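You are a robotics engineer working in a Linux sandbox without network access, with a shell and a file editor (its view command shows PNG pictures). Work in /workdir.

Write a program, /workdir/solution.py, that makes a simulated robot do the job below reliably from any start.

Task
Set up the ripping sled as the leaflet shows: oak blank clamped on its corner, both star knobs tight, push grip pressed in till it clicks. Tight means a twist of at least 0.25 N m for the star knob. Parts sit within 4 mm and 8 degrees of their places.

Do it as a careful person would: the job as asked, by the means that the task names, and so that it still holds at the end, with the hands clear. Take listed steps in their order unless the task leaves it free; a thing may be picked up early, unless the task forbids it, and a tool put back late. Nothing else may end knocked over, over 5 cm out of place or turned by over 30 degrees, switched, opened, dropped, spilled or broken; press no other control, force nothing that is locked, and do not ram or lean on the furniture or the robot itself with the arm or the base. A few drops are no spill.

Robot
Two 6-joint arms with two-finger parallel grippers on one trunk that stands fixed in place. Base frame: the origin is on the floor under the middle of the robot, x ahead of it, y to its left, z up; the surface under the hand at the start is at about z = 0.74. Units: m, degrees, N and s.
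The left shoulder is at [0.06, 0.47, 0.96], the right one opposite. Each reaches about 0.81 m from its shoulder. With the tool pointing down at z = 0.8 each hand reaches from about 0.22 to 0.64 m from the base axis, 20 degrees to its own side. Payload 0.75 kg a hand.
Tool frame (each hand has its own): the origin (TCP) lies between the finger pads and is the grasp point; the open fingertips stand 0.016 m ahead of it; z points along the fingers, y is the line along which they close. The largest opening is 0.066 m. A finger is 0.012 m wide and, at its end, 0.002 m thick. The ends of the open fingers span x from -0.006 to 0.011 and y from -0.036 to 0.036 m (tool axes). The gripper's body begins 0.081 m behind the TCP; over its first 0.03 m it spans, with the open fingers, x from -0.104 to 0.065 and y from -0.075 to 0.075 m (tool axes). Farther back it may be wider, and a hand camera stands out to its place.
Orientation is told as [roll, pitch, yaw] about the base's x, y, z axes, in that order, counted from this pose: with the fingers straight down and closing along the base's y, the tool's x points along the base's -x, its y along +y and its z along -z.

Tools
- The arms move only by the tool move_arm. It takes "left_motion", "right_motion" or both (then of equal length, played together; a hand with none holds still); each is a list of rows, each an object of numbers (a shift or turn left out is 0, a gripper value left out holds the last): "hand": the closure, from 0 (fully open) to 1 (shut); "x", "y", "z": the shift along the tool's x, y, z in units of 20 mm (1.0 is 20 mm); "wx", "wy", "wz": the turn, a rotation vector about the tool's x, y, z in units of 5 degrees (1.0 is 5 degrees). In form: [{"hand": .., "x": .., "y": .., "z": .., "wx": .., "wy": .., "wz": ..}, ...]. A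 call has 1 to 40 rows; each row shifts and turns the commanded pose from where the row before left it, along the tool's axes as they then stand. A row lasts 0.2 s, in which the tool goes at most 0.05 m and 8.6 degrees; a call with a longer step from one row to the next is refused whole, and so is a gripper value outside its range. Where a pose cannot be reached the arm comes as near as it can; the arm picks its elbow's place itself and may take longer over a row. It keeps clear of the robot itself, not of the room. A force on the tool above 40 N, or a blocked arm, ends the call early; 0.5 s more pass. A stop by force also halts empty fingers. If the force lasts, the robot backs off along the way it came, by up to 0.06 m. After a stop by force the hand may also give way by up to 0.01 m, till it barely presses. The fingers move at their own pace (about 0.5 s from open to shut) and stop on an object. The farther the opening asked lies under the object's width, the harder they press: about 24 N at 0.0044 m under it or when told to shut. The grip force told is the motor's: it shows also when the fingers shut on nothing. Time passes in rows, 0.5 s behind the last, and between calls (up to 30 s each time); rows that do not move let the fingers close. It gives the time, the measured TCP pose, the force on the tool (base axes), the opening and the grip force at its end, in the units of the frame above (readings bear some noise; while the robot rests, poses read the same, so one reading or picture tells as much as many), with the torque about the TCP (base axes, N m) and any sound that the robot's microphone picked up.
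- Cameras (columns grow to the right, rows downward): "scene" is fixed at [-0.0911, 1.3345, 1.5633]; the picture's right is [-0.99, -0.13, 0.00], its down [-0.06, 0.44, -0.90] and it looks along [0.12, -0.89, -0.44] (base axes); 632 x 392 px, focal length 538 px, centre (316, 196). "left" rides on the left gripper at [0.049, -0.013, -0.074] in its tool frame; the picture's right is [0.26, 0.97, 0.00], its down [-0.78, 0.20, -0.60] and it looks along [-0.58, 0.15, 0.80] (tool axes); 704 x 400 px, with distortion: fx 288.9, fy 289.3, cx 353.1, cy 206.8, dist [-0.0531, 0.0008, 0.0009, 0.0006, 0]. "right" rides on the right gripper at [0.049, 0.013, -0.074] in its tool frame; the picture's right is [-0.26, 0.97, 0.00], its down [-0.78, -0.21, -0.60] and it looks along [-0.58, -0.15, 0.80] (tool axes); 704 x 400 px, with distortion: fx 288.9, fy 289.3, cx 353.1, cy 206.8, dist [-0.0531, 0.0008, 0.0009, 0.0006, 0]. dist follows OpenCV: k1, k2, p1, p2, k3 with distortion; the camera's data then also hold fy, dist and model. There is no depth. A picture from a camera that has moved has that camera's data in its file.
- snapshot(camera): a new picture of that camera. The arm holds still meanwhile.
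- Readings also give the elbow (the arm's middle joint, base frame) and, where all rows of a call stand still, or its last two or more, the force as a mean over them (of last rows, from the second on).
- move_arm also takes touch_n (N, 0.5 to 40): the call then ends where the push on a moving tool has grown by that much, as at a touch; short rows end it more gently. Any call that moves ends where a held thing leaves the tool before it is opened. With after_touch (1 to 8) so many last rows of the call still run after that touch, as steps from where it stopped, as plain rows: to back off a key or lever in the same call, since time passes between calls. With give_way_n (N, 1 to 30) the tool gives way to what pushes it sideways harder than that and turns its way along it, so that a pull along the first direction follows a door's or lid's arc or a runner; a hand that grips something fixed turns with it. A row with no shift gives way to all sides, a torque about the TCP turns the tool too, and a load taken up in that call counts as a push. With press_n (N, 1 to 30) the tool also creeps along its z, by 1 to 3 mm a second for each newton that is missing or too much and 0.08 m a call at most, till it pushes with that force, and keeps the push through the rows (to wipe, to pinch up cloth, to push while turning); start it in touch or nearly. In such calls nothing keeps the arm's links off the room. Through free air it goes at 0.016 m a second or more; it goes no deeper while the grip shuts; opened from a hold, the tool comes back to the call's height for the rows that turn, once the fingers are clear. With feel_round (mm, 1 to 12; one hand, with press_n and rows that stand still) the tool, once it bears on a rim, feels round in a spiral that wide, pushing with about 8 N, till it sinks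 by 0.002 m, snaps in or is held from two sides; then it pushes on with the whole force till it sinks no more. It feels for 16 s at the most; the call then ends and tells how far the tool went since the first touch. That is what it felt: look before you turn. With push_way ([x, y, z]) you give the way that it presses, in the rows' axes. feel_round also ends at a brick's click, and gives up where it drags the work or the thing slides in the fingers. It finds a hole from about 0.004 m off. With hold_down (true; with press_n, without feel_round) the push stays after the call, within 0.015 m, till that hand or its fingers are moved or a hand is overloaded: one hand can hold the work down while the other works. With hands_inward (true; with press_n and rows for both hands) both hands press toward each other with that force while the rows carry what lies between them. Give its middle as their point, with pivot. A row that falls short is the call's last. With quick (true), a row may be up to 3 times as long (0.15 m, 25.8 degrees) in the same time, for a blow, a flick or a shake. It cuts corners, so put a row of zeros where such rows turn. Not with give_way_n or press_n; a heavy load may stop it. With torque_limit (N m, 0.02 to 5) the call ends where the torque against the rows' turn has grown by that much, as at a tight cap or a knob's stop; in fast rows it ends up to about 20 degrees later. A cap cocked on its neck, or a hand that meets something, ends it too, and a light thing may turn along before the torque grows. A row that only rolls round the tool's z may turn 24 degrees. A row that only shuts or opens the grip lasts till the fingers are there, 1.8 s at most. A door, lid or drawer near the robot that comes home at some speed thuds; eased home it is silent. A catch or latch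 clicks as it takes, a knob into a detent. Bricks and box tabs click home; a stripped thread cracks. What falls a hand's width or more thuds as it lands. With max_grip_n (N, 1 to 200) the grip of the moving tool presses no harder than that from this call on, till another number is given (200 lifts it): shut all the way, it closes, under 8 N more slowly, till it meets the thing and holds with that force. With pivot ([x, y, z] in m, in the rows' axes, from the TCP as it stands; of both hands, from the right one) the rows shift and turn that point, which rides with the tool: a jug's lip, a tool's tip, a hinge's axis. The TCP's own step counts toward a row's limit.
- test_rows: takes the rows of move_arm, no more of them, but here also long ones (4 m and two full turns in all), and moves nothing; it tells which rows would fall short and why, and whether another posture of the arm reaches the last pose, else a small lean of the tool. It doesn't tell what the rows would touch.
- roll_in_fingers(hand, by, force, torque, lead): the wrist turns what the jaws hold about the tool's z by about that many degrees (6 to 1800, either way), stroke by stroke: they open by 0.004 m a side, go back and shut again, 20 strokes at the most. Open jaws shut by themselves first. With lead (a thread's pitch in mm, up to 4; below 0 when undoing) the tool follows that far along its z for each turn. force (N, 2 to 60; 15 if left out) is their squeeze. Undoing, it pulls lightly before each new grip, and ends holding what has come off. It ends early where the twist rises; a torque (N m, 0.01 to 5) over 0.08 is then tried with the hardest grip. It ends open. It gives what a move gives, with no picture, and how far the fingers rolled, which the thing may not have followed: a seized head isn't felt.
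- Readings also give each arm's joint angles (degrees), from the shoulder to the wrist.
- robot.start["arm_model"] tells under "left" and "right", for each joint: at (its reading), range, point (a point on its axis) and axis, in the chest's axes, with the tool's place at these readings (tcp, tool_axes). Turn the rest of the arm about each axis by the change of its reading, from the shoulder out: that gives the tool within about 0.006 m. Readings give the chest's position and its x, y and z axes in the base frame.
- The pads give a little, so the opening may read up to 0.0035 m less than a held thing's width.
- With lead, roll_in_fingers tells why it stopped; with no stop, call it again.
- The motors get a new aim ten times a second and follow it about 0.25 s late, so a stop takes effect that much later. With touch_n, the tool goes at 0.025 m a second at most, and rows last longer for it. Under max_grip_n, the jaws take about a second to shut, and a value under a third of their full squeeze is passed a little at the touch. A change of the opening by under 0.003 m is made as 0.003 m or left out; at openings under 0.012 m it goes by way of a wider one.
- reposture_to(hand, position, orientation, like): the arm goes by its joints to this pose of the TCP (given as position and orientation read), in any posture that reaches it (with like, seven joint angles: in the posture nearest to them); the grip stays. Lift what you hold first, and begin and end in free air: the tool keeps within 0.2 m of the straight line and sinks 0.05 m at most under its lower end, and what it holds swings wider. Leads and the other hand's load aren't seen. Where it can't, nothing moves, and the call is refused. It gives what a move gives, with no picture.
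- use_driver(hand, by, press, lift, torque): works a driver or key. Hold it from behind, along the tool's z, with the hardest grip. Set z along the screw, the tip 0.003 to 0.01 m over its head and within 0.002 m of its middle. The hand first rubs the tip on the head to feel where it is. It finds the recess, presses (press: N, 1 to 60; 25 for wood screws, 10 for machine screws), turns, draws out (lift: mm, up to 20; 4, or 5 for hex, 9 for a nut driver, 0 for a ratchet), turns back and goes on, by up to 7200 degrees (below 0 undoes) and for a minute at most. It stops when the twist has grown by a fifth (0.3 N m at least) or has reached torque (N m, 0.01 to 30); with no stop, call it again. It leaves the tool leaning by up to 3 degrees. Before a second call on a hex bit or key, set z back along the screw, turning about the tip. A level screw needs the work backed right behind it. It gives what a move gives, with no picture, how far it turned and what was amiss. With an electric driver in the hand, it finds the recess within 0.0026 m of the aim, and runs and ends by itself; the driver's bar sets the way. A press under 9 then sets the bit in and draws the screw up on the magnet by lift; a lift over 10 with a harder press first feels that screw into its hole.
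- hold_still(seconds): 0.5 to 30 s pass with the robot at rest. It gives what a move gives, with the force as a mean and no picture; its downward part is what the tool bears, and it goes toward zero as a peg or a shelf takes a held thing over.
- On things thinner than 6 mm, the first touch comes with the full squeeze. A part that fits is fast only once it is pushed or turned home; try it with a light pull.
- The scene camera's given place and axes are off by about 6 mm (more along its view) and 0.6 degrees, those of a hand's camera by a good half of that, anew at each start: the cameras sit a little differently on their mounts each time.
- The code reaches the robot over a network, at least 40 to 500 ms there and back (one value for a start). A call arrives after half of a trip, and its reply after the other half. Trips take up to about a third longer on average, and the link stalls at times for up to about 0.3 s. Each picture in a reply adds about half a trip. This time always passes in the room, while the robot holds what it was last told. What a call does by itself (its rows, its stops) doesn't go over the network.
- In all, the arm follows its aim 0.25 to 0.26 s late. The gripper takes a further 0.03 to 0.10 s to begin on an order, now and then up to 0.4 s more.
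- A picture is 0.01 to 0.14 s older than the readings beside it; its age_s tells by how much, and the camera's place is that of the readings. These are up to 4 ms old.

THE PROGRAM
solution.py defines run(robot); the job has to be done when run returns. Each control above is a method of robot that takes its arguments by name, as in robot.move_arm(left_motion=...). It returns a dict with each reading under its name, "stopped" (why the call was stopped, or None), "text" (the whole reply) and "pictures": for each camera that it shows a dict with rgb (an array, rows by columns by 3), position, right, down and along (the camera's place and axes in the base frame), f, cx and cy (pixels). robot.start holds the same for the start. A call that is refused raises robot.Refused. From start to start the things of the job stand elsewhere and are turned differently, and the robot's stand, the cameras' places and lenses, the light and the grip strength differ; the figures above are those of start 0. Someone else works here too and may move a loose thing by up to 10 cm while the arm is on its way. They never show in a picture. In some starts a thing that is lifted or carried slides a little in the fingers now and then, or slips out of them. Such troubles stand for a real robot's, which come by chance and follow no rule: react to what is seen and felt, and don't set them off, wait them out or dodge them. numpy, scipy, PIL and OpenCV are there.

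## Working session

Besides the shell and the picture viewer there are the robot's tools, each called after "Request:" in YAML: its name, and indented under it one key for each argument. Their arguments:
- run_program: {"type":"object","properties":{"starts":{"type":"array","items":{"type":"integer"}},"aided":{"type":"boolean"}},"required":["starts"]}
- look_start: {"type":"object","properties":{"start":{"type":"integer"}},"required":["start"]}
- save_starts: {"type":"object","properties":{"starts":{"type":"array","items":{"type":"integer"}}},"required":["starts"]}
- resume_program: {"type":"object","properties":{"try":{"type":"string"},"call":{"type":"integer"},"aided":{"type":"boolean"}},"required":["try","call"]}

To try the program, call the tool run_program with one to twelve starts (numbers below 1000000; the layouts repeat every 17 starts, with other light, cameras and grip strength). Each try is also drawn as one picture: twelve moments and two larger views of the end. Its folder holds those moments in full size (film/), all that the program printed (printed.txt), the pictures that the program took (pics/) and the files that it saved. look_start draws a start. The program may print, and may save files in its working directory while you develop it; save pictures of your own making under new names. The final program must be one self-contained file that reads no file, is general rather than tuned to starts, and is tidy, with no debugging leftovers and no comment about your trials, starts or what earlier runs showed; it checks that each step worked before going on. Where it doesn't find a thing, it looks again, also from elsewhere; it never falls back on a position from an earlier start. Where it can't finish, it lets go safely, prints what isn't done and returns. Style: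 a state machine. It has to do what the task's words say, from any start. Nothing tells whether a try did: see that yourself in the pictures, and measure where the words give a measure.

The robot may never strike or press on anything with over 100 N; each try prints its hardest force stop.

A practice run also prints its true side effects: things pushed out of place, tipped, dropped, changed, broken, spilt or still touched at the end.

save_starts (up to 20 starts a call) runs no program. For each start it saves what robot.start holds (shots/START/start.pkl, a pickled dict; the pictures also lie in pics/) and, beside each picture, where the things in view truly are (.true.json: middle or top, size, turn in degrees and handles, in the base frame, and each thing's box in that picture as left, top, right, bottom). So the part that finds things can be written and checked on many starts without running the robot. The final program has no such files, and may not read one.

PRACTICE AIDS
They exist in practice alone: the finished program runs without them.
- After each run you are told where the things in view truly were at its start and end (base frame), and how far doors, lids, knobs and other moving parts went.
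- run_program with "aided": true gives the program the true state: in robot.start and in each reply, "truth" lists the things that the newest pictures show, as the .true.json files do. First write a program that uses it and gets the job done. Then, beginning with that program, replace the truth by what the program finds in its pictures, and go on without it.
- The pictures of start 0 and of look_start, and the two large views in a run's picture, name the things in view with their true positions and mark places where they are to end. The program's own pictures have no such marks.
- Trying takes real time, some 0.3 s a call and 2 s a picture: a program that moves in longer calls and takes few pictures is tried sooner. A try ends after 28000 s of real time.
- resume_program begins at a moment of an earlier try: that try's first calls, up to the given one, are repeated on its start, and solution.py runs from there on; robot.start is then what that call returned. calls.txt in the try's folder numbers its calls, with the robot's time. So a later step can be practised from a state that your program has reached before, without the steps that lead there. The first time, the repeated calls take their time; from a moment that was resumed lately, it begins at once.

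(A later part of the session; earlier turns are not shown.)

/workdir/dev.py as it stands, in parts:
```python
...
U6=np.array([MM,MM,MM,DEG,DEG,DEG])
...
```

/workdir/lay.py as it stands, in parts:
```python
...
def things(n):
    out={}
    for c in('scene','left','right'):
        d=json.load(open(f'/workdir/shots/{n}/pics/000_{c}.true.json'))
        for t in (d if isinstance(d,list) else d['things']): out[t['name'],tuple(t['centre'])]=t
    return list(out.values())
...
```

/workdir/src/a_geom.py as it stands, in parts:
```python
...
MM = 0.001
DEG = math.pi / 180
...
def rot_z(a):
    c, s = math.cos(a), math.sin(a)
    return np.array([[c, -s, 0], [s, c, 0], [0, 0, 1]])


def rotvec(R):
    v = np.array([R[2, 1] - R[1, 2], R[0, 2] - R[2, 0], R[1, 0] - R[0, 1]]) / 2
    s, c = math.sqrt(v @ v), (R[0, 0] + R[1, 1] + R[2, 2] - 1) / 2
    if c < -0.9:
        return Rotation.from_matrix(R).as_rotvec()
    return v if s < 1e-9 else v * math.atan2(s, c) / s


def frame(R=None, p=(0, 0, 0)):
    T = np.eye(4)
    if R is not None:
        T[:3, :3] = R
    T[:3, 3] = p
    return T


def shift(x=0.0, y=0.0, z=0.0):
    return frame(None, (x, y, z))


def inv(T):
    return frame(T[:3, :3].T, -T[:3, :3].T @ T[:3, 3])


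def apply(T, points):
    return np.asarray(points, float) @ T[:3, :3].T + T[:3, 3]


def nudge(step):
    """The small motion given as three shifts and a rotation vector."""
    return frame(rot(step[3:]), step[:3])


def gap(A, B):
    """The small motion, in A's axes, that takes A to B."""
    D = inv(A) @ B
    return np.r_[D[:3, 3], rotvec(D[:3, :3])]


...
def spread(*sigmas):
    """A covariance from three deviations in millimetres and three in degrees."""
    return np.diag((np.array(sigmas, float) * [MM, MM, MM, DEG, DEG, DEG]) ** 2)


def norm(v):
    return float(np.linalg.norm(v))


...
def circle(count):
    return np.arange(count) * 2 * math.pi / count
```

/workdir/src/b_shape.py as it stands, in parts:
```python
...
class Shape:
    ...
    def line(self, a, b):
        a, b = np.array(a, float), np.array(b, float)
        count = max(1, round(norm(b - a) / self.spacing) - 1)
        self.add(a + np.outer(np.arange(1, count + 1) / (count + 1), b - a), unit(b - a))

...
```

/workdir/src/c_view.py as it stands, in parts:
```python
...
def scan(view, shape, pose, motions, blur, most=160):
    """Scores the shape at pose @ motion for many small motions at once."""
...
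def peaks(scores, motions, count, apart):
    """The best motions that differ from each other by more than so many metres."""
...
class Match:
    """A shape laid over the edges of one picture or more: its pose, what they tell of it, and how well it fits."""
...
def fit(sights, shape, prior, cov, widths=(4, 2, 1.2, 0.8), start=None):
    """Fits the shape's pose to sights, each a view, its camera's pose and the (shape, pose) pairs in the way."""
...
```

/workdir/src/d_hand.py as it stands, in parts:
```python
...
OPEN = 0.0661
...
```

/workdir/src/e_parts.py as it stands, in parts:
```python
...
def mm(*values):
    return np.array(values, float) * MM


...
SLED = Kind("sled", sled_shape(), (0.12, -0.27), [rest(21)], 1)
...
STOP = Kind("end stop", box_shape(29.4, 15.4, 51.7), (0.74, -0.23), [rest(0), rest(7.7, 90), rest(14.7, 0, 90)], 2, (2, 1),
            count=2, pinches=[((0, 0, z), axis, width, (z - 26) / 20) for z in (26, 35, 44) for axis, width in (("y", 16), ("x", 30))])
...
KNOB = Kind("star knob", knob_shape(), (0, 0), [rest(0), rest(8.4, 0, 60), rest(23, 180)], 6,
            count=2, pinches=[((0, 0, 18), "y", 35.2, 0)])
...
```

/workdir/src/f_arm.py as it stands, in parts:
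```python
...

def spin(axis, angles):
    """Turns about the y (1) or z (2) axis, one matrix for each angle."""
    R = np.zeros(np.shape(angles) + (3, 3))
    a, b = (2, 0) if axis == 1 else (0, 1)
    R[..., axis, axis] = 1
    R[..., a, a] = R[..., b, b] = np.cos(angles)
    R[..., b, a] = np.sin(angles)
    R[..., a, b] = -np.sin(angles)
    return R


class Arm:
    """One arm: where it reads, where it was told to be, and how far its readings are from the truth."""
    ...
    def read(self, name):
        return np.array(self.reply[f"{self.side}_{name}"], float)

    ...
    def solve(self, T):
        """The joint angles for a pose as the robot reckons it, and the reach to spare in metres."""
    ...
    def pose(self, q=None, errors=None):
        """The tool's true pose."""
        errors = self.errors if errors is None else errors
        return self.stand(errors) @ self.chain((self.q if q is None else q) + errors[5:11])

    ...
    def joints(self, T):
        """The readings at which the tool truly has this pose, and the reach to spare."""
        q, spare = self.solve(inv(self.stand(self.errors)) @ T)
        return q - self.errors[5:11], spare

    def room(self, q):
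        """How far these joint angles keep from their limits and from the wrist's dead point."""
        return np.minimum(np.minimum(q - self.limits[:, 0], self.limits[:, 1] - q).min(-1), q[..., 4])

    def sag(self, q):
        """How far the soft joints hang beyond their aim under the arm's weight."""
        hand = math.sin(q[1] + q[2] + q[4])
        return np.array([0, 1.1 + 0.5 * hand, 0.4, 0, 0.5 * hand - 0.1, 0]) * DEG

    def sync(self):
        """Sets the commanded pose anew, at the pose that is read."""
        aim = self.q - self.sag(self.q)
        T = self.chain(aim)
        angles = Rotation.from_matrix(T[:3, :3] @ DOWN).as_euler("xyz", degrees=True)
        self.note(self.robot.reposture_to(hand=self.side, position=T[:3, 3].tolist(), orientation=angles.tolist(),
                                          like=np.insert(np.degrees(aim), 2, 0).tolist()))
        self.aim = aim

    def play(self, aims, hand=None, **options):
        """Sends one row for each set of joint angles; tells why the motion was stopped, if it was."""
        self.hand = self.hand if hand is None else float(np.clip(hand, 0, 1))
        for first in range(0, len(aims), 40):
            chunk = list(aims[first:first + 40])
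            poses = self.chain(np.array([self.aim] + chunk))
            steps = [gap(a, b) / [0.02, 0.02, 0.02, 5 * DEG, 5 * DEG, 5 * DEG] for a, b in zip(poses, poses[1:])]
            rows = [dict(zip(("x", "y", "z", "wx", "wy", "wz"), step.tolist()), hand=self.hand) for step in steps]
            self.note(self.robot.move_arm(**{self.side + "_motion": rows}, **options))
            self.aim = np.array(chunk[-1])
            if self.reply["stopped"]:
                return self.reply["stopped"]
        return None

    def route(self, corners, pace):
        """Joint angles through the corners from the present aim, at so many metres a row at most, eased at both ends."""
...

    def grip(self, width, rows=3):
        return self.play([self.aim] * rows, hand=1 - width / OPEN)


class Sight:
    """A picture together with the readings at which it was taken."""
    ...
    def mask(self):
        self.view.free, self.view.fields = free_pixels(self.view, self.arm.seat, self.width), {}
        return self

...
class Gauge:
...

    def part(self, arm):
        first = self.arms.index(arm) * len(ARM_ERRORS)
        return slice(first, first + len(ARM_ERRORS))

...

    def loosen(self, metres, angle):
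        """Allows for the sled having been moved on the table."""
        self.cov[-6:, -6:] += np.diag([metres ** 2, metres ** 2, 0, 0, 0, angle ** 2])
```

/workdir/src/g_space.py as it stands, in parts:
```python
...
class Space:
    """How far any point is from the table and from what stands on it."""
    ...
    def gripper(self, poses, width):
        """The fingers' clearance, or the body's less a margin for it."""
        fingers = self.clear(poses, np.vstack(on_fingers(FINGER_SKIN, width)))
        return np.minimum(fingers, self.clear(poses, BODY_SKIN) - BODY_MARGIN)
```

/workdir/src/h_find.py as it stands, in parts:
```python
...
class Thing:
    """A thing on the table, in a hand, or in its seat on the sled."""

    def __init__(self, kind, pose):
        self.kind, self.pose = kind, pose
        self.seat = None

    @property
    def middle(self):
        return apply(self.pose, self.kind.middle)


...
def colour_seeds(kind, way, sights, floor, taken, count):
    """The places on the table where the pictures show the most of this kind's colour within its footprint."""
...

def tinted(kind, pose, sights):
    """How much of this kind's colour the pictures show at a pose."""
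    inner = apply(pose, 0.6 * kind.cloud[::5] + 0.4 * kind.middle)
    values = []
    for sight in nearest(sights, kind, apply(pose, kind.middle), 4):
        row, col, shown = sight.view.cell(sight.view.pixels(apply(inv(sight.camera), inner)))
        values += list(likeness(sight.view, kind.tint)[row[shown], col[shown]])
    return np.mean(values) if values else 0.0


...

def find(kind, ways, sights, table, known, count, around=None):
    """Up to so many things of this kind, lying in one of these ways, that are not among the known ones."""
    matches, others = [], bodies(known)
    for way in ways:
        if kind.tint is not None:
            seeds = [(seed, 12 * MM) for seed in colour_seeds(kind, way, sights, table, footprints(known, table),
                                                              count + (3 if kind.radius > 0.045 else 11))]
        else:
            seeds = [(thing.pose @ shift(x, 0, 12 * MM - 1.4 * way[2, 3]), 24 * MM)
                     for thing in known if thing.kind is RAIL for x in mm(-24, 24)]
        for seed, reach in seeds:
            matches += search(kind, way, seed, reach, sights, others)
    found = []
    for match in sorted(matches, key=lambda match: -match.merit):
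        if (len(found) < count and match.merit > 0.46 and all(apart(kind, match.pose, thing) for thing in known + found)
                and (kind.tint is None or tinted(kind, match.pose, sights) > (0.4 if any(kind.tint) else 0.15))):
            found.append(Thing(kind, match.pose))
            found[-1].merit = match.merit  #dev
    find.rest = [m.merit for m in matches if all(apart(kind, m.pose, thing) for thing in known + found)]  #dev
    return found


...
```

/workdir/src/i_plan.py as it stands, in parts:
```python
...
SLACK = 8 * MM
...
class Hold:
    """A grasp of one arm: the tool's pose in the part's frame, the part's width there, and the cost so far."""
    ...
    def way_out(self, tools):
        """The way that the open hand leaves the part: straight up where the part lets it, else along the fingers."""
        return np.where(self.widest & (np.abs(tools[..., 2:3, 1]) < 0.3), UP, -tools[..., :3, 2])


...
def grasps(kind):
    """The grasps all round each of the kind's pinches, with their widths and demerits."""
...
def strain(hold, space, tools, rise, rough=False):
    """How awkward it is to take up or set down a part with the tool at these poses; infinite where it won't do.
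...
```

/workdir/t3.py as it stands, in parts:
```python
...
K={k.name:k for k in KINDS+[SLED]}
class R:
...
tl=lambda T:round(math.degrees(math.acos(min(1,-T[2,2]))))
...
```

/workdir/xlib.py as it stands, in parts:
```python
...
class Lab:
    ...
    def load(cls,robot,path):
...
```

```bash
cd /workdir && cat > t5.py <<'E'
import sys; sys.argv=sys.argv[:1]
from t3 import *
n=1
W=pickle.load(open(f'v/world{n}.pkl','rb')); things=[Thing(K[k],p) for k,p in W['things']]; sled=things[0].pose; r=R(n); arms=[Arm(r,h) for h in('left','right')]
sp=Space(.74,W['H']*0,W['bare'],[])
for t in things:
    if t.middle[0]>.64 and t.kind in (STOP,KNOB):
        a=min(arms,key=lambda a:norm((t.middle-a.shoulder)[:2])); print(t.kind.name,a.side,a.shoulder,t.pose[2,:3])
        for g,w,d in grasps(t.kind):
          for A in t.kind.alike:
            T=t.pose@A@g
            if 40<tl(T)<56:
                q,s=a.joints(T)
                if s>0.005:
                    h=Hold(a,t.kind,A@g,w,0); o=T.copy(); o[:3,3]+=.035*h.way_out(T); u=shift(z=.045)@T
                    print(w,tl(T),'x up',T[2,0].round(2),np.degrees(q).round(),round(s*1000),np.degrees(a.joints(o)[0]).round(),np.degrees(a.joints(u)[0]).round(),sp.gripper(T,w+SLACK).round(3),strain(h,sp,T,.045))
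E
./py t5.py | head -40
```

```text
end stop left [0.06 0.47 0.96] [-0.   -0.01  1.  ]
0.016 48 x up 0.74 [ 33.  70.  39.  26.  26. 146.] 18 [ 33.  66.  41.  24.  28. 148.] [ 33.  65.  41.  23.  29. 149.] 0.014 inf
0.016 54 x up 0.81 [ 33.  68.  47.  47.  17. 124.] 29 [ 33.  64.  49.  42.  19. 130.] [ 33.  63.  49.  40.  19. 132.] -0.002 inf
0.016 54 x up -0.81 [ 33.  69.  45.  43.  18. -51.] 26 [ 33.  64.  47.  38.  20. -46.] [ 33.  63.  47.  37.  21. -45.] 0.018 inf
0.016 48 x up -0.74 [ 33.  72.  36.  24.  28. -32.] 14 [ 33.  67.  37.  22.  30. -30.] [ 33.  66.  37.  22.  31. -29.] 0.02 inf
0.016 48 x up 0.74 [ 33.  69.  40.  26.  26. 146.] 19 [ 33.  65.  41.  23.  29. 149.] [ 33.  64.  41.  23.  30. 149.] 0.023 inf
0.016 54 x up 0.81 [ 33.  67.  47.  46.  17. 126.] 30 [ 33.  63.  49.  40.  19. 132.] [ 33.  62.  49.  39.  20. 133.] 0.007 inf
0.016 54 x up -0.81 [ 33.  70.  44.  44.  18. -53.] 24 [ 33.  66.  46.  40.  19. -48.] [ 33.  64.  47.  38.  20. -46.] 0.009 inf
0.016 48 x up -0.74 [ 33.  73.  35.  24.  27. -32.] 13 [ 33.  68.  37.  23.  29. -31.] [ 33.  67.  37.  22.  30. -30.] 0.011 inf
0.016 48 x up 0.74 [ 33.  72.  38.  27.  25. 145.] 17 [ 33.  67.  40.  24.  27. 147.] [ 33.  66.  41.  24.  28. 148.] 0.003 inf
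0.016 54 x up 0.81 [ 33.  70.  46.  48.  17. 123.] 28 [ 33.  65.  48.  43.  18. 129.] [ 33.  64.  49.  42.  19. 130.] -0.011 inf
0.016 54 x up -0.81 [ 33.  68.  45.  42.  18. -50.] 27 [ 33.  63.  47.  37.  20. -45.] [ 33.  62.  47.  36.  21. -43.] 0.027 inf
0.016 48 x up -0.74 [ 33.  70.  36.  23.  28. -32.] 14 [ 33.  66.  37.  22.  31. -29.] [ 33.  65.  37.  21.  32. -29.] 0.028 inf
0.016 42 x up 0.67 [ 33.  73.  26.  15.  40. 157.] 5 [ 33.  70.  27.  14.  43. 158.] [ 33.  69.  26.  14.  44. 159.] 0.038 inf
0.016 48 x up 0.74 [ 33.  68.  40.  25.  27. 147.] 19 [ 33.  64.  41.  23.  29. 149.] [ 33.  63.  41.  22.  30. 150.] 0.032 inf
0.016 54 x up 0.81 [ 33.  66.  48.  45.  18. 127.] 31 [ 33.  62.  49.  39.  20. 133.] [ 33.  61.  50.  37.  21. 135.] 0.016 inf
0.016 54 x up -0.81 [ 33.  71.  43.  45.  17. -54.] 23 [ 33.  67.  46.  41.  19. -49.] [ 33.  65.  46.  40.  19. -48.] 0.0 inf
0.016 48 x up -0.74 [ 33.  74.  34.  25.  27. -33.] 12 [ 33.  69.  37.  23.  29. -31.] [ 33.  68.  37.  23.  29. -30.] 0.002 inf
0.016 48 x up 0.74 [ 33.  73.  37.  27.  25. 145.] 16 [ 33.  68.  40.  25.  27. 147.] [ 33.  67.  40.  24.  27. 147.] -0.004 inf
0.016 54 x up 0.81 [ 33.  71.  45.  50.  16. 122.] 26 [ 33.  66.  48.  45.  18. 127.] [ 33.  65.  48.  43.  18. 129.] -0.02 inf
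0.016 54 x up -0.81 [ 33.  66.  46.  41.  19. -49.] 27 [ 33.  62.  47.  36.  21. -44.] [ 33.  61.  47.  35.  22. -42.] 0.036 inf
0.016 48 x up -0.74 [ 33.  69.  37.  23.  29. -31.] 15 [ 33.  65.  37.  21.  32. -29.] [ 33.  65.  37.  20.  33. -28.] 0.038 inf
star knob right [ 0.06 -0.47  0.96] [-0. -0.  1.]
0.0352 42 x up 0.67 [ 35.  67.  44.   9.  28. 167.] 24 [ 35.  63.  45.   8.  30. 168.] [ 35.  62.  45.   8.  31. 168.] 0.012 inf
0.0352 48 x up 0.74 [ 34.  65.  52.  17.  16. 159.] 38 [ 34.  61.  53.  15.  19. 162.] [ 34.  60.  54.  14.  20. 162.] 0.007 inf
0.0352 54 x up 0.81 [ 34.  64.  58.  50.   7. 127.] 49 [ 34.  60.  60.  37.   9. 140.] [ 34.  58.  60.  34.  10. 143.] -0.009 inf
0.0352 54 x up -0.81 [ 34.  64.  56.  41.   8. -45.] 46 [ 34.  60.  58.  31.  10. -35.] [ 34.  59.  58.  29.  11. -32.] 0.011 inf
0.0352 48 x up -0.74 [ 35.  66.  50.  16.  18. -19.] 34 [ 35.  61.  51.  14.  20. -17.] [ 35.  60.  51.  13.  21. -16.] 0.012 inf
0.0352 42 x up -0.67 [ 35.  69.  40.   8.  30. -12.] 19 [ 35.  65.  41.   8.  33. -11.] [ 35.  64.  41.   7.  34. -11.] 0.012 inf
```

```bash
cd /workdir && ls runs/012_start0 runs/012_start0/pics | head -40; head -30 runs/012_start0/calls.txt | cut -c1-260; cat runs/012_start0/printed.txt | cut -c1-250 | tail -40; cat show.py
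```

```text
runs/012_start0:
calls.txt
film
film.png
log.pkl
m0.pkl
m1.pkl
pics
printed.txt
solution.py

runs/012_start0/pics:
000_left.json
000_left.png
000_right.json
000_right.png
000_scene.json
000_scene.png
007_left.json
007_left.png
010_left.json
010_left.png
012_left.json
012_left.png
015_left.json
015_left.png
017_left.json
017_left.png
020_left.json
020_left.png
024_right.json
024_right.png
027_right.json
027_right.png
029_right.json
029_right.png
032_right.json
032_right.png
034_right.json
034_right.png
1 0.8 s reposture_to
2 1.8 s reposture_to
3 4.2 s move_arm
4 7.2 s move_arm
5 11.2 s move_arm
6 11.4 s snapshot
7 13.8 s move_arm
8 14.0 s snapshot
9 17.7 s move_arm
10 17.9 s snapshot
11 24.0 s move_arm
12 24.2 s snapshot
13 27.8 s move_arm
14 28.0 s snapshot
15 32.0 s move_arm
16 32.2 s snapshot
17 40.4 s move_arm
18 43.9 s move_arm
19 44.1 s snapshot
20 46.5 s move_arm
21 46.7 s snapshot
22 50.3 s move_arm
23 50.5 s snapshot
24 56.5 s move_arm
25 56.7 s snapshot
26 60.9 s move_arm
27 61.1 s snapshot
28 64.8 s move_arm
29 65.0 s snapshot
30 73.5 s move_arm
   above [ 0.57  0.52 16.67  0.93  0.84  0.02] F [ 1.1 -1.6 -1.5] w 0.0151 
  took 2.7 {}
   plain [ 2.18 -2.28 11.86  0.4   0.47 -0.02] F [-1.5  1.7  6.6] w 0.0151 
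  took 18.2 {}
   felt [ 0.83 -0.64 -2.15 -0.25  0.03 -0.03] F [-2.2  0.   2.4] w 0.0151 stopped in row 3 (left hand): it sank and bears again, or is held from two sides; the comm
  RESULT end stop 0.78 [-0.43 -0.79  0.64 -0.31  0.79  1.01] sled 0.8 [-0.54  3.35 -1.96  0.01  0.    0.47]
end stop plan left inf family 0 tilt 0
NO PLAN end stop
MARK m1 clock 195.0
push grip plan right 0.69 family 3 tilt 48
  settle [ 0.6   8.52 -7.04 -4.4   0.82  0.55] 8
  grip 0.0267 23.9 tool moved [ 1.74  1.2   3.16 -0.66  0.09  0.75]
  in hand 0.77 152 [-1.33 -0.02 -0.16  0.46 -0.18 -0.24] sd [0.36 0.11 0.12 0.21 0.72 1.92]
  in hand 0.12 104 [-2.61 -0.64 -0.54 -0.77  2.7  -0.05] sd [0.94 0.23 0.55 0.6  1.36 1.97]
  sled 0.0 0 [ 0. -0. -0.  0.  0. -0.]
Traceback (most recent call last):
  File "solution.py", line 1101, in run
    L.job('push grip',0,13,insert=plain(3)); print(L.arms['right'].reply['text'])
    ~~~~~^^^^^^^^^^^^^^^^^^^^^^^^^^^^^^^^^^
  File "solution.py", line 1080, in job
    goal=s.over(arm,t,seat,depth*MM+.003); s.say(arm,t,goal,'above')
  File "solution.py", line 1056, in over
    print('  settle',*s.settle(arm,shift(z=h)@goal@inv(t.held[1]),t.held[1][:3,3],(.6,.6,1.5)))
                      ~~~~~~~~^^^^^^^^^^^^^^^^^^^^^^^^^^^^^^^^^^^^^^^^^^^^^^^^^^^^^^^^^^^^^^^^
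  File "solution.py", line 1010, in settle
    arm.play([arm.aim+dq/2,arm.aim+dq])
    ~~~~~~~~^^^^^^^^^^^^^^^^^^^^^^^^^^^
  File "solution.py", line 653, in play
    self.note(self.robot.move_arm(**{self.side + "_motion": rows}, **options))
              ~~~~~~~~~~~~~~~~~~~^^^^^^^^^^^^^^^^^^^^^^^^^^^^^^^^^^^^^^^^^^^^
Refused: row 1 steps farther than a row can; nothing moved
from dev import *
from e_parts import *
log=pickle.load(open(sys.argv[1]+'/log.pkl','rb'))
tags=sys.argv[2].split(','); ims=[]
for i,d in enumerate(log):
    if d['tag'] in tags or str(i) in tags:
        v=View(d['pic']); v.free=free_pixels(v,d['seat'],d['w'])
        im=draw(v,[(SHAPES[k],inv(d['cam'])@P) for k,P in d['items']],float(sys.argv[4]) if len(sys.argv)>4 else 1,.65,(100,0,604,300))
        cv2.putText(im,f"{i} {d['tag']}",(5,18),0,.6,(0,0,255),2); ims.append(im)
mont(ims,'v/a.png',int(sys.argv[3]) if len(sys.argv)>3 else 3)
```

```bash
cd /workdir && cat > t5.py <<'E'
import pickle
s=pickle.load(open('shots/0/start.pkl','rb')); print(s.keys()); print({k:v for k,v in s['pictures']['left'].items() if k!='rgb'})
E
./py t5.py; grep -h "sank" -r runs/01[0-2]*/printed.txt | head -3; grep -n "sound\|heard" -i -r runs/*/printed.txt | head -5 | cut -c1-300; grep -h -i "commanded" -r runs/*/printed.txt | head -3 | cut -c1-900
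```

```text
dict_keys(['stopped', 'text', 'clock', 'left_position', 'left_orientation', 'left_wrist_force', 'left_ft_torque', 'left_width', 'left_grip_force', 'left_joint angles', 'left_elbow', 'right_position', 'right_orientation', 'right_wrist_force', 'right_ft_torque', 'right_width', 'right_grip_force', 'right_joint angles', 'right_elbow', 'chest position', 'chest axes', 'pictures', 'arm_model'])
{'position': array([0.2533, 0.1735, 1.1507]), 'right': array([-0.2515,  0.9677,  0.02  ]), 'down': array([0.7848, 0.1917, 0.5893]), 'along': array([ 0.5665,  0.1639, -0.8076]), 'f': 288.9, 'cx': 353.1, 'cy': 206.8, 'fy': 289.3, 'dist': array([-0.0531,  0.0008,  0.0009,  0.0006,  0.    ]), 'model': 'radial', 'age_s': 0.022}
   felt [-0.89  0.73 -0.46 -0.94 -1.55  0.04] F [ 0.9 -1.2  4.3] w 0.0354 stopped in row 3 (left hand): it sank and bears again, or is held from two sides; the commanded pose is now the measured one
   felt [-1.43  0.79 -0.15 -0.75  0.03 -0.04] F [ 0.9 -1.2  4.3] w 0.0354 stopped in row 3 (left hand): it sank and bears again, or is held from two sides; the commanded pose is now the measured one
   felt [ 1.06  0.67 -2.4   0.64  0.58  0.18] F [0.3 0.4 3.7] w 0.0151 stopped in row 3 (left hand): it sank and bears again, or is held from two sides; the commanded pose is now the measured one
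   felt [-0.89  0.73 -0.46 -0.94 -1.55  0.04] F [ 0.9 -1.2  4.3] w 0.0354 stopped in row 3 (left hand): it sank and bears again, or is held from two sides; the commanded pose is now the measured one
   felt [-1.43  0.79 -0.15 -0.75  0.03 -0.04] F [ 0.9 -1.2  4.3] w 0.0354 stopped in row 3 (left hand): it sank and bears again, or is held from two sides; the commanded pose is now the measured one
   felt [ 1.06  0.67 -2.4   0.64  0.58  0.18] F [0.3 0.4 3.7] w 0.0151 stopped in row 3 (left hand): it sank and bears again, or is held from two sides; the commanded pose is now the measured one
```

```bash
cd /workdir && python - <<'E'
s=open('src/f_arm.py').read()
s=s.replace('''

def spin(axis''','''FRICTION = np.array([0.25, 1.1, 0.45, 0.3, 0.35, 0.3]) * DEG
LOG = dict(calls=[], pics=[], count=0)  #dev


class Trouble(Exception):
    """A step that didn't work out."""


def spin(axis''',1)
s=s.replace('''        return np.minimum(np.minimum(q - self.limits[:, 0], self.limits[:, 1] - q).min(-1), q[..., 4])
''','''        left = np.minimum(q - self.limits[:, 0], self.limits[:, 1] - q)
        return np.minimum((left * [1, 5, 1, 1, 1, 1]).min(-1), q[..., 4])
''')
s=s.replace('''        self.aim = aim

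    def play(self, aims, hand=None, **options):
        """Sends one row for each set of joint angles; tells why the motion was stopped, if it was."""
''','''        self.aim = aim
        LOG["count"] += 1  #dev
        LOG["calls"].append(dict(n=LOG["count"], tag="sync", side=self.side, aim=self.aim, q=self.q, sag=self.sag(self.q), reply=self.reply, options={}))  #dev

    def play(self, aims, hand=None, **options):
        """Sends one row for each set of joint angles. Only a call with options may be stopped; it tells if it was."""
''')
s=s.replace('''            self.aim = np.array(chunk[-1])
            if self.reply["stopped"]:
                return self.reply["stopped"]
        return None
''','''            self.aim = self.q.copy() if self.reply["stopped"] else np.array(chunk[-1])
            LOG["count"] += 1  #dev
            LOG["calls"].append(dict(n=LOG["count"], tag=__import__("sys")._getframe(1).f_code.co_name, side=self.side, aim=self.aim, q=self.q, sag=self.sag(self.q), reply=self.reply, options=options))  #dev
            if self.reply["stopped"] and not options:
                raise Trouble(self.reply["stopped"])
            if self.reply["stopped"]:
                return True
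        return False
''')
s=s.replace('''    def grip(self, width, rows=3):
        return self.play([self.aim] * rows, hand=1 - width / OPEN)
''','''    def lead(self, q, step, lead):
        """How far the aim has to be ahead of the joints for them to follow this step at once."""
        way = np.sign(step)
        lacking = np.maximum(0.8 * FRICTION - way * (lead + self.sag(q)), 0)
        return lead + way * lacking * np.minimum(np.abs(step) / (0.2 * DEG), 1)

    def follow(self, poses, pace, **options):
        """Goes through poses that lie close together, each joint taking up its friction as it sets off."""
        q, aims = self.q, []
        lead = np.clip(self.aim - q + self.sag(q), -2 * FRICTION, 2 * FRICTION) - self.sag(q)
        for goal in self.joints(np.array(poses))[0]:
            if np.abs(goal - q).max() > 0.6:
                raise Trouble("the wrist would swing round")
            lead = self.lead(q, goal - q, lead)
            aims += [q + lead, goal + lead]
            q = goal
        return self.play(self.route(aims, pace), **options)

    def glide(self, goal, pace=0.012, **options):
        """Goes to a pose in a straight line."""
        start = self.pose()
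        way = gap(start, goal)
        count = int(max(norm(way[:3]) / 0.015, norm(way[3:]) / 0.1)) + 1
        return self.follow([start @ nudge(way * (k + 1) / count) for k in range(count)], pace, **options)

    def settle(self, goal, point, across, height, tries=7):
        """Edges a point of the tool toward where it is at the goal, to within so much; gives what is left."""
        def miss(q):
            pose = self.pose(q)
            return np.r_[apply(goal, point) - apply(pose, point), rotvec(goal[:3, :3] @ pose[:3, :3].T)]

        weights = 1 / np.r_[mm(0.3, 0.3, 0.3 * height / across), np.radians([0.8, 0.8, 0.5])]
        for _ in range(tries):
            left = miss(self.q)
            if norm(left[:2]) < across and abs(left[2]) < height and norm(left[3:]) < 1.5 * DEG:
                break
            rate = np.array([left - miss(self.q + 1e-4 * joint) for joint in np.eye(6)]).T / 1e-4
            freedom = np.radians([0.25, 0.1 if abs(left[2]) < 5 * MM else 1, 0.4, 1.5, 1.5, 2])
            step = np.linalg.lstsq(np.vstack([rate * weights[:, None], np.diag(1 / freedom)]),
                                   np.r_[left * weights, np.zeros(6)], rcond=None)[0].clip(-2 * DEG, 2 * DEG)
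            slack = self.aim - self.q + self.sag(self.q)
            step = np.clip(slack + step, -2.5 * FRICTION - np.abs(step), 2.5 * FRICTION + np.abs(step)) - slack
            self.play([self.aim + step / 2, self.aim + step])
        return miss(self.q)[:3]

    def press(self, force, **options):
        """Pushes straight down with so many newtons."""
        self.play([self.aim] * 3, press_n=force, push_way=(-self.pose()[2, :3]).tolist(), **options)
        self.aim = self.q.copy()

    def grip(self, width, rows=3):
        self.play([self.aim] * rows, hand=1 - width / OPEN)
''')
s=s.replace('''    def part(self, arm):''','''    def pose(self):
        return self.sled

    def part(self, arm):''')
s=s.replace('''    def loosen(self''','''    def anchor(self):
        """From now on all places are told in the frame in which the sled is where it now seems to be."""
        self.cov = self.cov - self.cov[:, -6:] @ np.linalg.solve(self.cov[-6:, -6:] + 1e-10 * np.eye(6), self.cov[-6:])

    def loosen(self''')
open('src/f_arm.py','w').write(s)

s=open('src/h_find.py').read()
s=s.replace('''    def __init__(self, kind, pose):
        self.kind, self.pose = kind, pose
        self.seat = None

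''','''    def __init__(self, kind, pose, carrier=None):
        self.kind, self.seat = kind, None
        self.place(pose, carrier)

    def place(self, pose, carrier=None):
        """It is at this pose, and from now on rides with the carrier, if any."""
        self.carrier, self.local = carrier, inv(carrier.pose()) @ pose if carrier else pose

    @property
    def pose(self):
        return self.carrier.pose() @ self.local if self.carrier else self.local

''')
s=s.replace("def find(kind, ways, sights, table, known, count, around=None):","def find(kind, ways, sights, table, known, count):")
s=s.replace('''def tinted(kind''','''def roam(sight, pose, cov, others):
    """Looks for the sled within a few centimetres and degrees of a pose."""
    motions = np.array([frame(rot_z(a * DEG), mm(x, y, z)) for a in range(-12, 13, 3) for x in range(-42, 43, 6)
                        for y in range(-42, 43, 6) for z in (-20, 0, 20)])
    scores = scan(sight.view, SLED.shape, inv(sight.camera) @ pose, motions, 13)
    return max((fit([(sight.view, sight.camera, others)], SLED.shape, pose, cov, (8, 5, 3, 2, 1.2, 0.8, 0.8), pose @ motion)
                for motion in peaks(scores, motions, 4, 8 * MM)), key=lambda match: match.merit)


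def find_sled(sight, table, cov):
    """The best match for the sled anywhere in a picture."""
    seeds = colour_seeds(SLED, SLED.rests[0], [sight], table, np.zeros(Space.X.shape, bool), 2)
    return max((roam(sight, seed @ frame(rot_z(turn)) @ SLED.rests[0], cov, []) for seed in seeds for turn in circle(2)),
               key=lambda match: match.merit, default=Match(None, None, 0.0, 0))


def tinted(kind''')
open('src/h_find.py','w').write(s)
E
cat > t5.py <<'E'
from dev import *
from i_plan import *
class R:
    def __init__(s,n): s.start=pickle.load(open(f'shots/{n}/start.pkl','rb'))
for n in range(12):
    log=pickle.load(open(f'runs/013_start{n}/log.pkl','rb')); r=R(n); txt=''
    c=[t['centre'] for d in log for t in d['truth'] if t['name']=='ripping sled'][0]
    for h in('left','right'):
        a=Arm(r,h); d=[d for d in log if d['h']==h][0]; a.q,a.width=d['q'],d['w']; k=Sight(a,d['pic']).mask(); t0=time.time()
        m=find_sled(k,.74,spread(20,20,15,4,4,8)); txt+=f" | {m.score:.2f} {m.count} {gap(shift(c[0],c[1],.761),m.pose)/U6 if m.count else ''} {time.time()-t0:.1f}s"
    print(n,txt)
E
./py t5.py
```

```text
0  | 0.82 512 [ -4.29 -19.77   4.22  -2.27  -0.12  -1.93] 1.3s | 0.90 448 [-19.19   4.36  -1.35   2.33   4.12  -6.06] 1.3s
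1  | 0.91 657 [-0.15  4.04 -6.02 -0.61  0.87  1.91] 1.4s | 0.86 651 [ -7.02 -22.24  -6.77  -1.62   2.87  -4.5 ] 1.3s
2  | 0.92 573 [14.33 -3.38 -5.02  0.88 -3.2  -1.13] 1.3s | 0.89 520 [-9.19 -4.11 -2.38  0.07  2.26 -0.54] 1.3s
3  | 0.90 530 [ 6.13 -4.58  7.77 -0.79 -1.05  1.16] 1.3s | 0.91 557 [ 7.19 -7.34  1.75 -1.04 -0.52 -0.1 ] 1.3s
4  | 0.92 651 [ 0.44  8.31  5.06  1.98 -0.99 -1.03] 1.3s | 0.92 615 [ 3.14 -5.82  7.37 -0.36 -1.05 -1.1 ] 1.3s
5  | 0.87 644 [-5.54 11.45 -5.11  1.59  2.09 -0.98] 1.2s | 0.88 659 [ 0.01 21.02  5.67  2.83 -0.16  2.46] 1.3s
6  | 0.88 656 [23.93 11.84 12.43  4.17 -4.02 -2.25] 1.3s | 0.78 625 [-21.02   9.65  20.94   2.63   2.3   -0.49] 1.2s
7  | 0.86 666 [-15.07  -6.94  -3.8   -1.3    1.72  -1.29] 1.3s | 0.87 657 [-21.26  -1.3    1.36   2.31   4.    -4.73] 1.2s
8  | 0.92 657 [-13.07  -4.62  -5.69  -1.1    2.2   -0.18] 1.3s | 0.89 653 [ 14.18 -22.08 -14.39  -2.86  -0.82  -4.29] 1.3s
9  | 0.83 583 [ 7.48  3.54 -1.88  0.54 -1.09  2.47] 1.3s | 0.90 662 [ 7.02 -8.64  3.39 -0.9  -1.83 -1.73] 1.3s
10  | 0.93 651 [-6.07 -7.28 -2.09 -2.23  1.34  2.12] 1.4s | 0.85 645 [-4.26 -9.58  0.43 -2.06 -0.27  3.18] 1.3s
11  | 0.90 611 [ 3.7  16.22 -6.97  2.22 -0.38  0.89] 1.4s | 0.91 665 [ 3.4   6.65  5.6   0.74 -2.07 -3.05] 1.3s
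```

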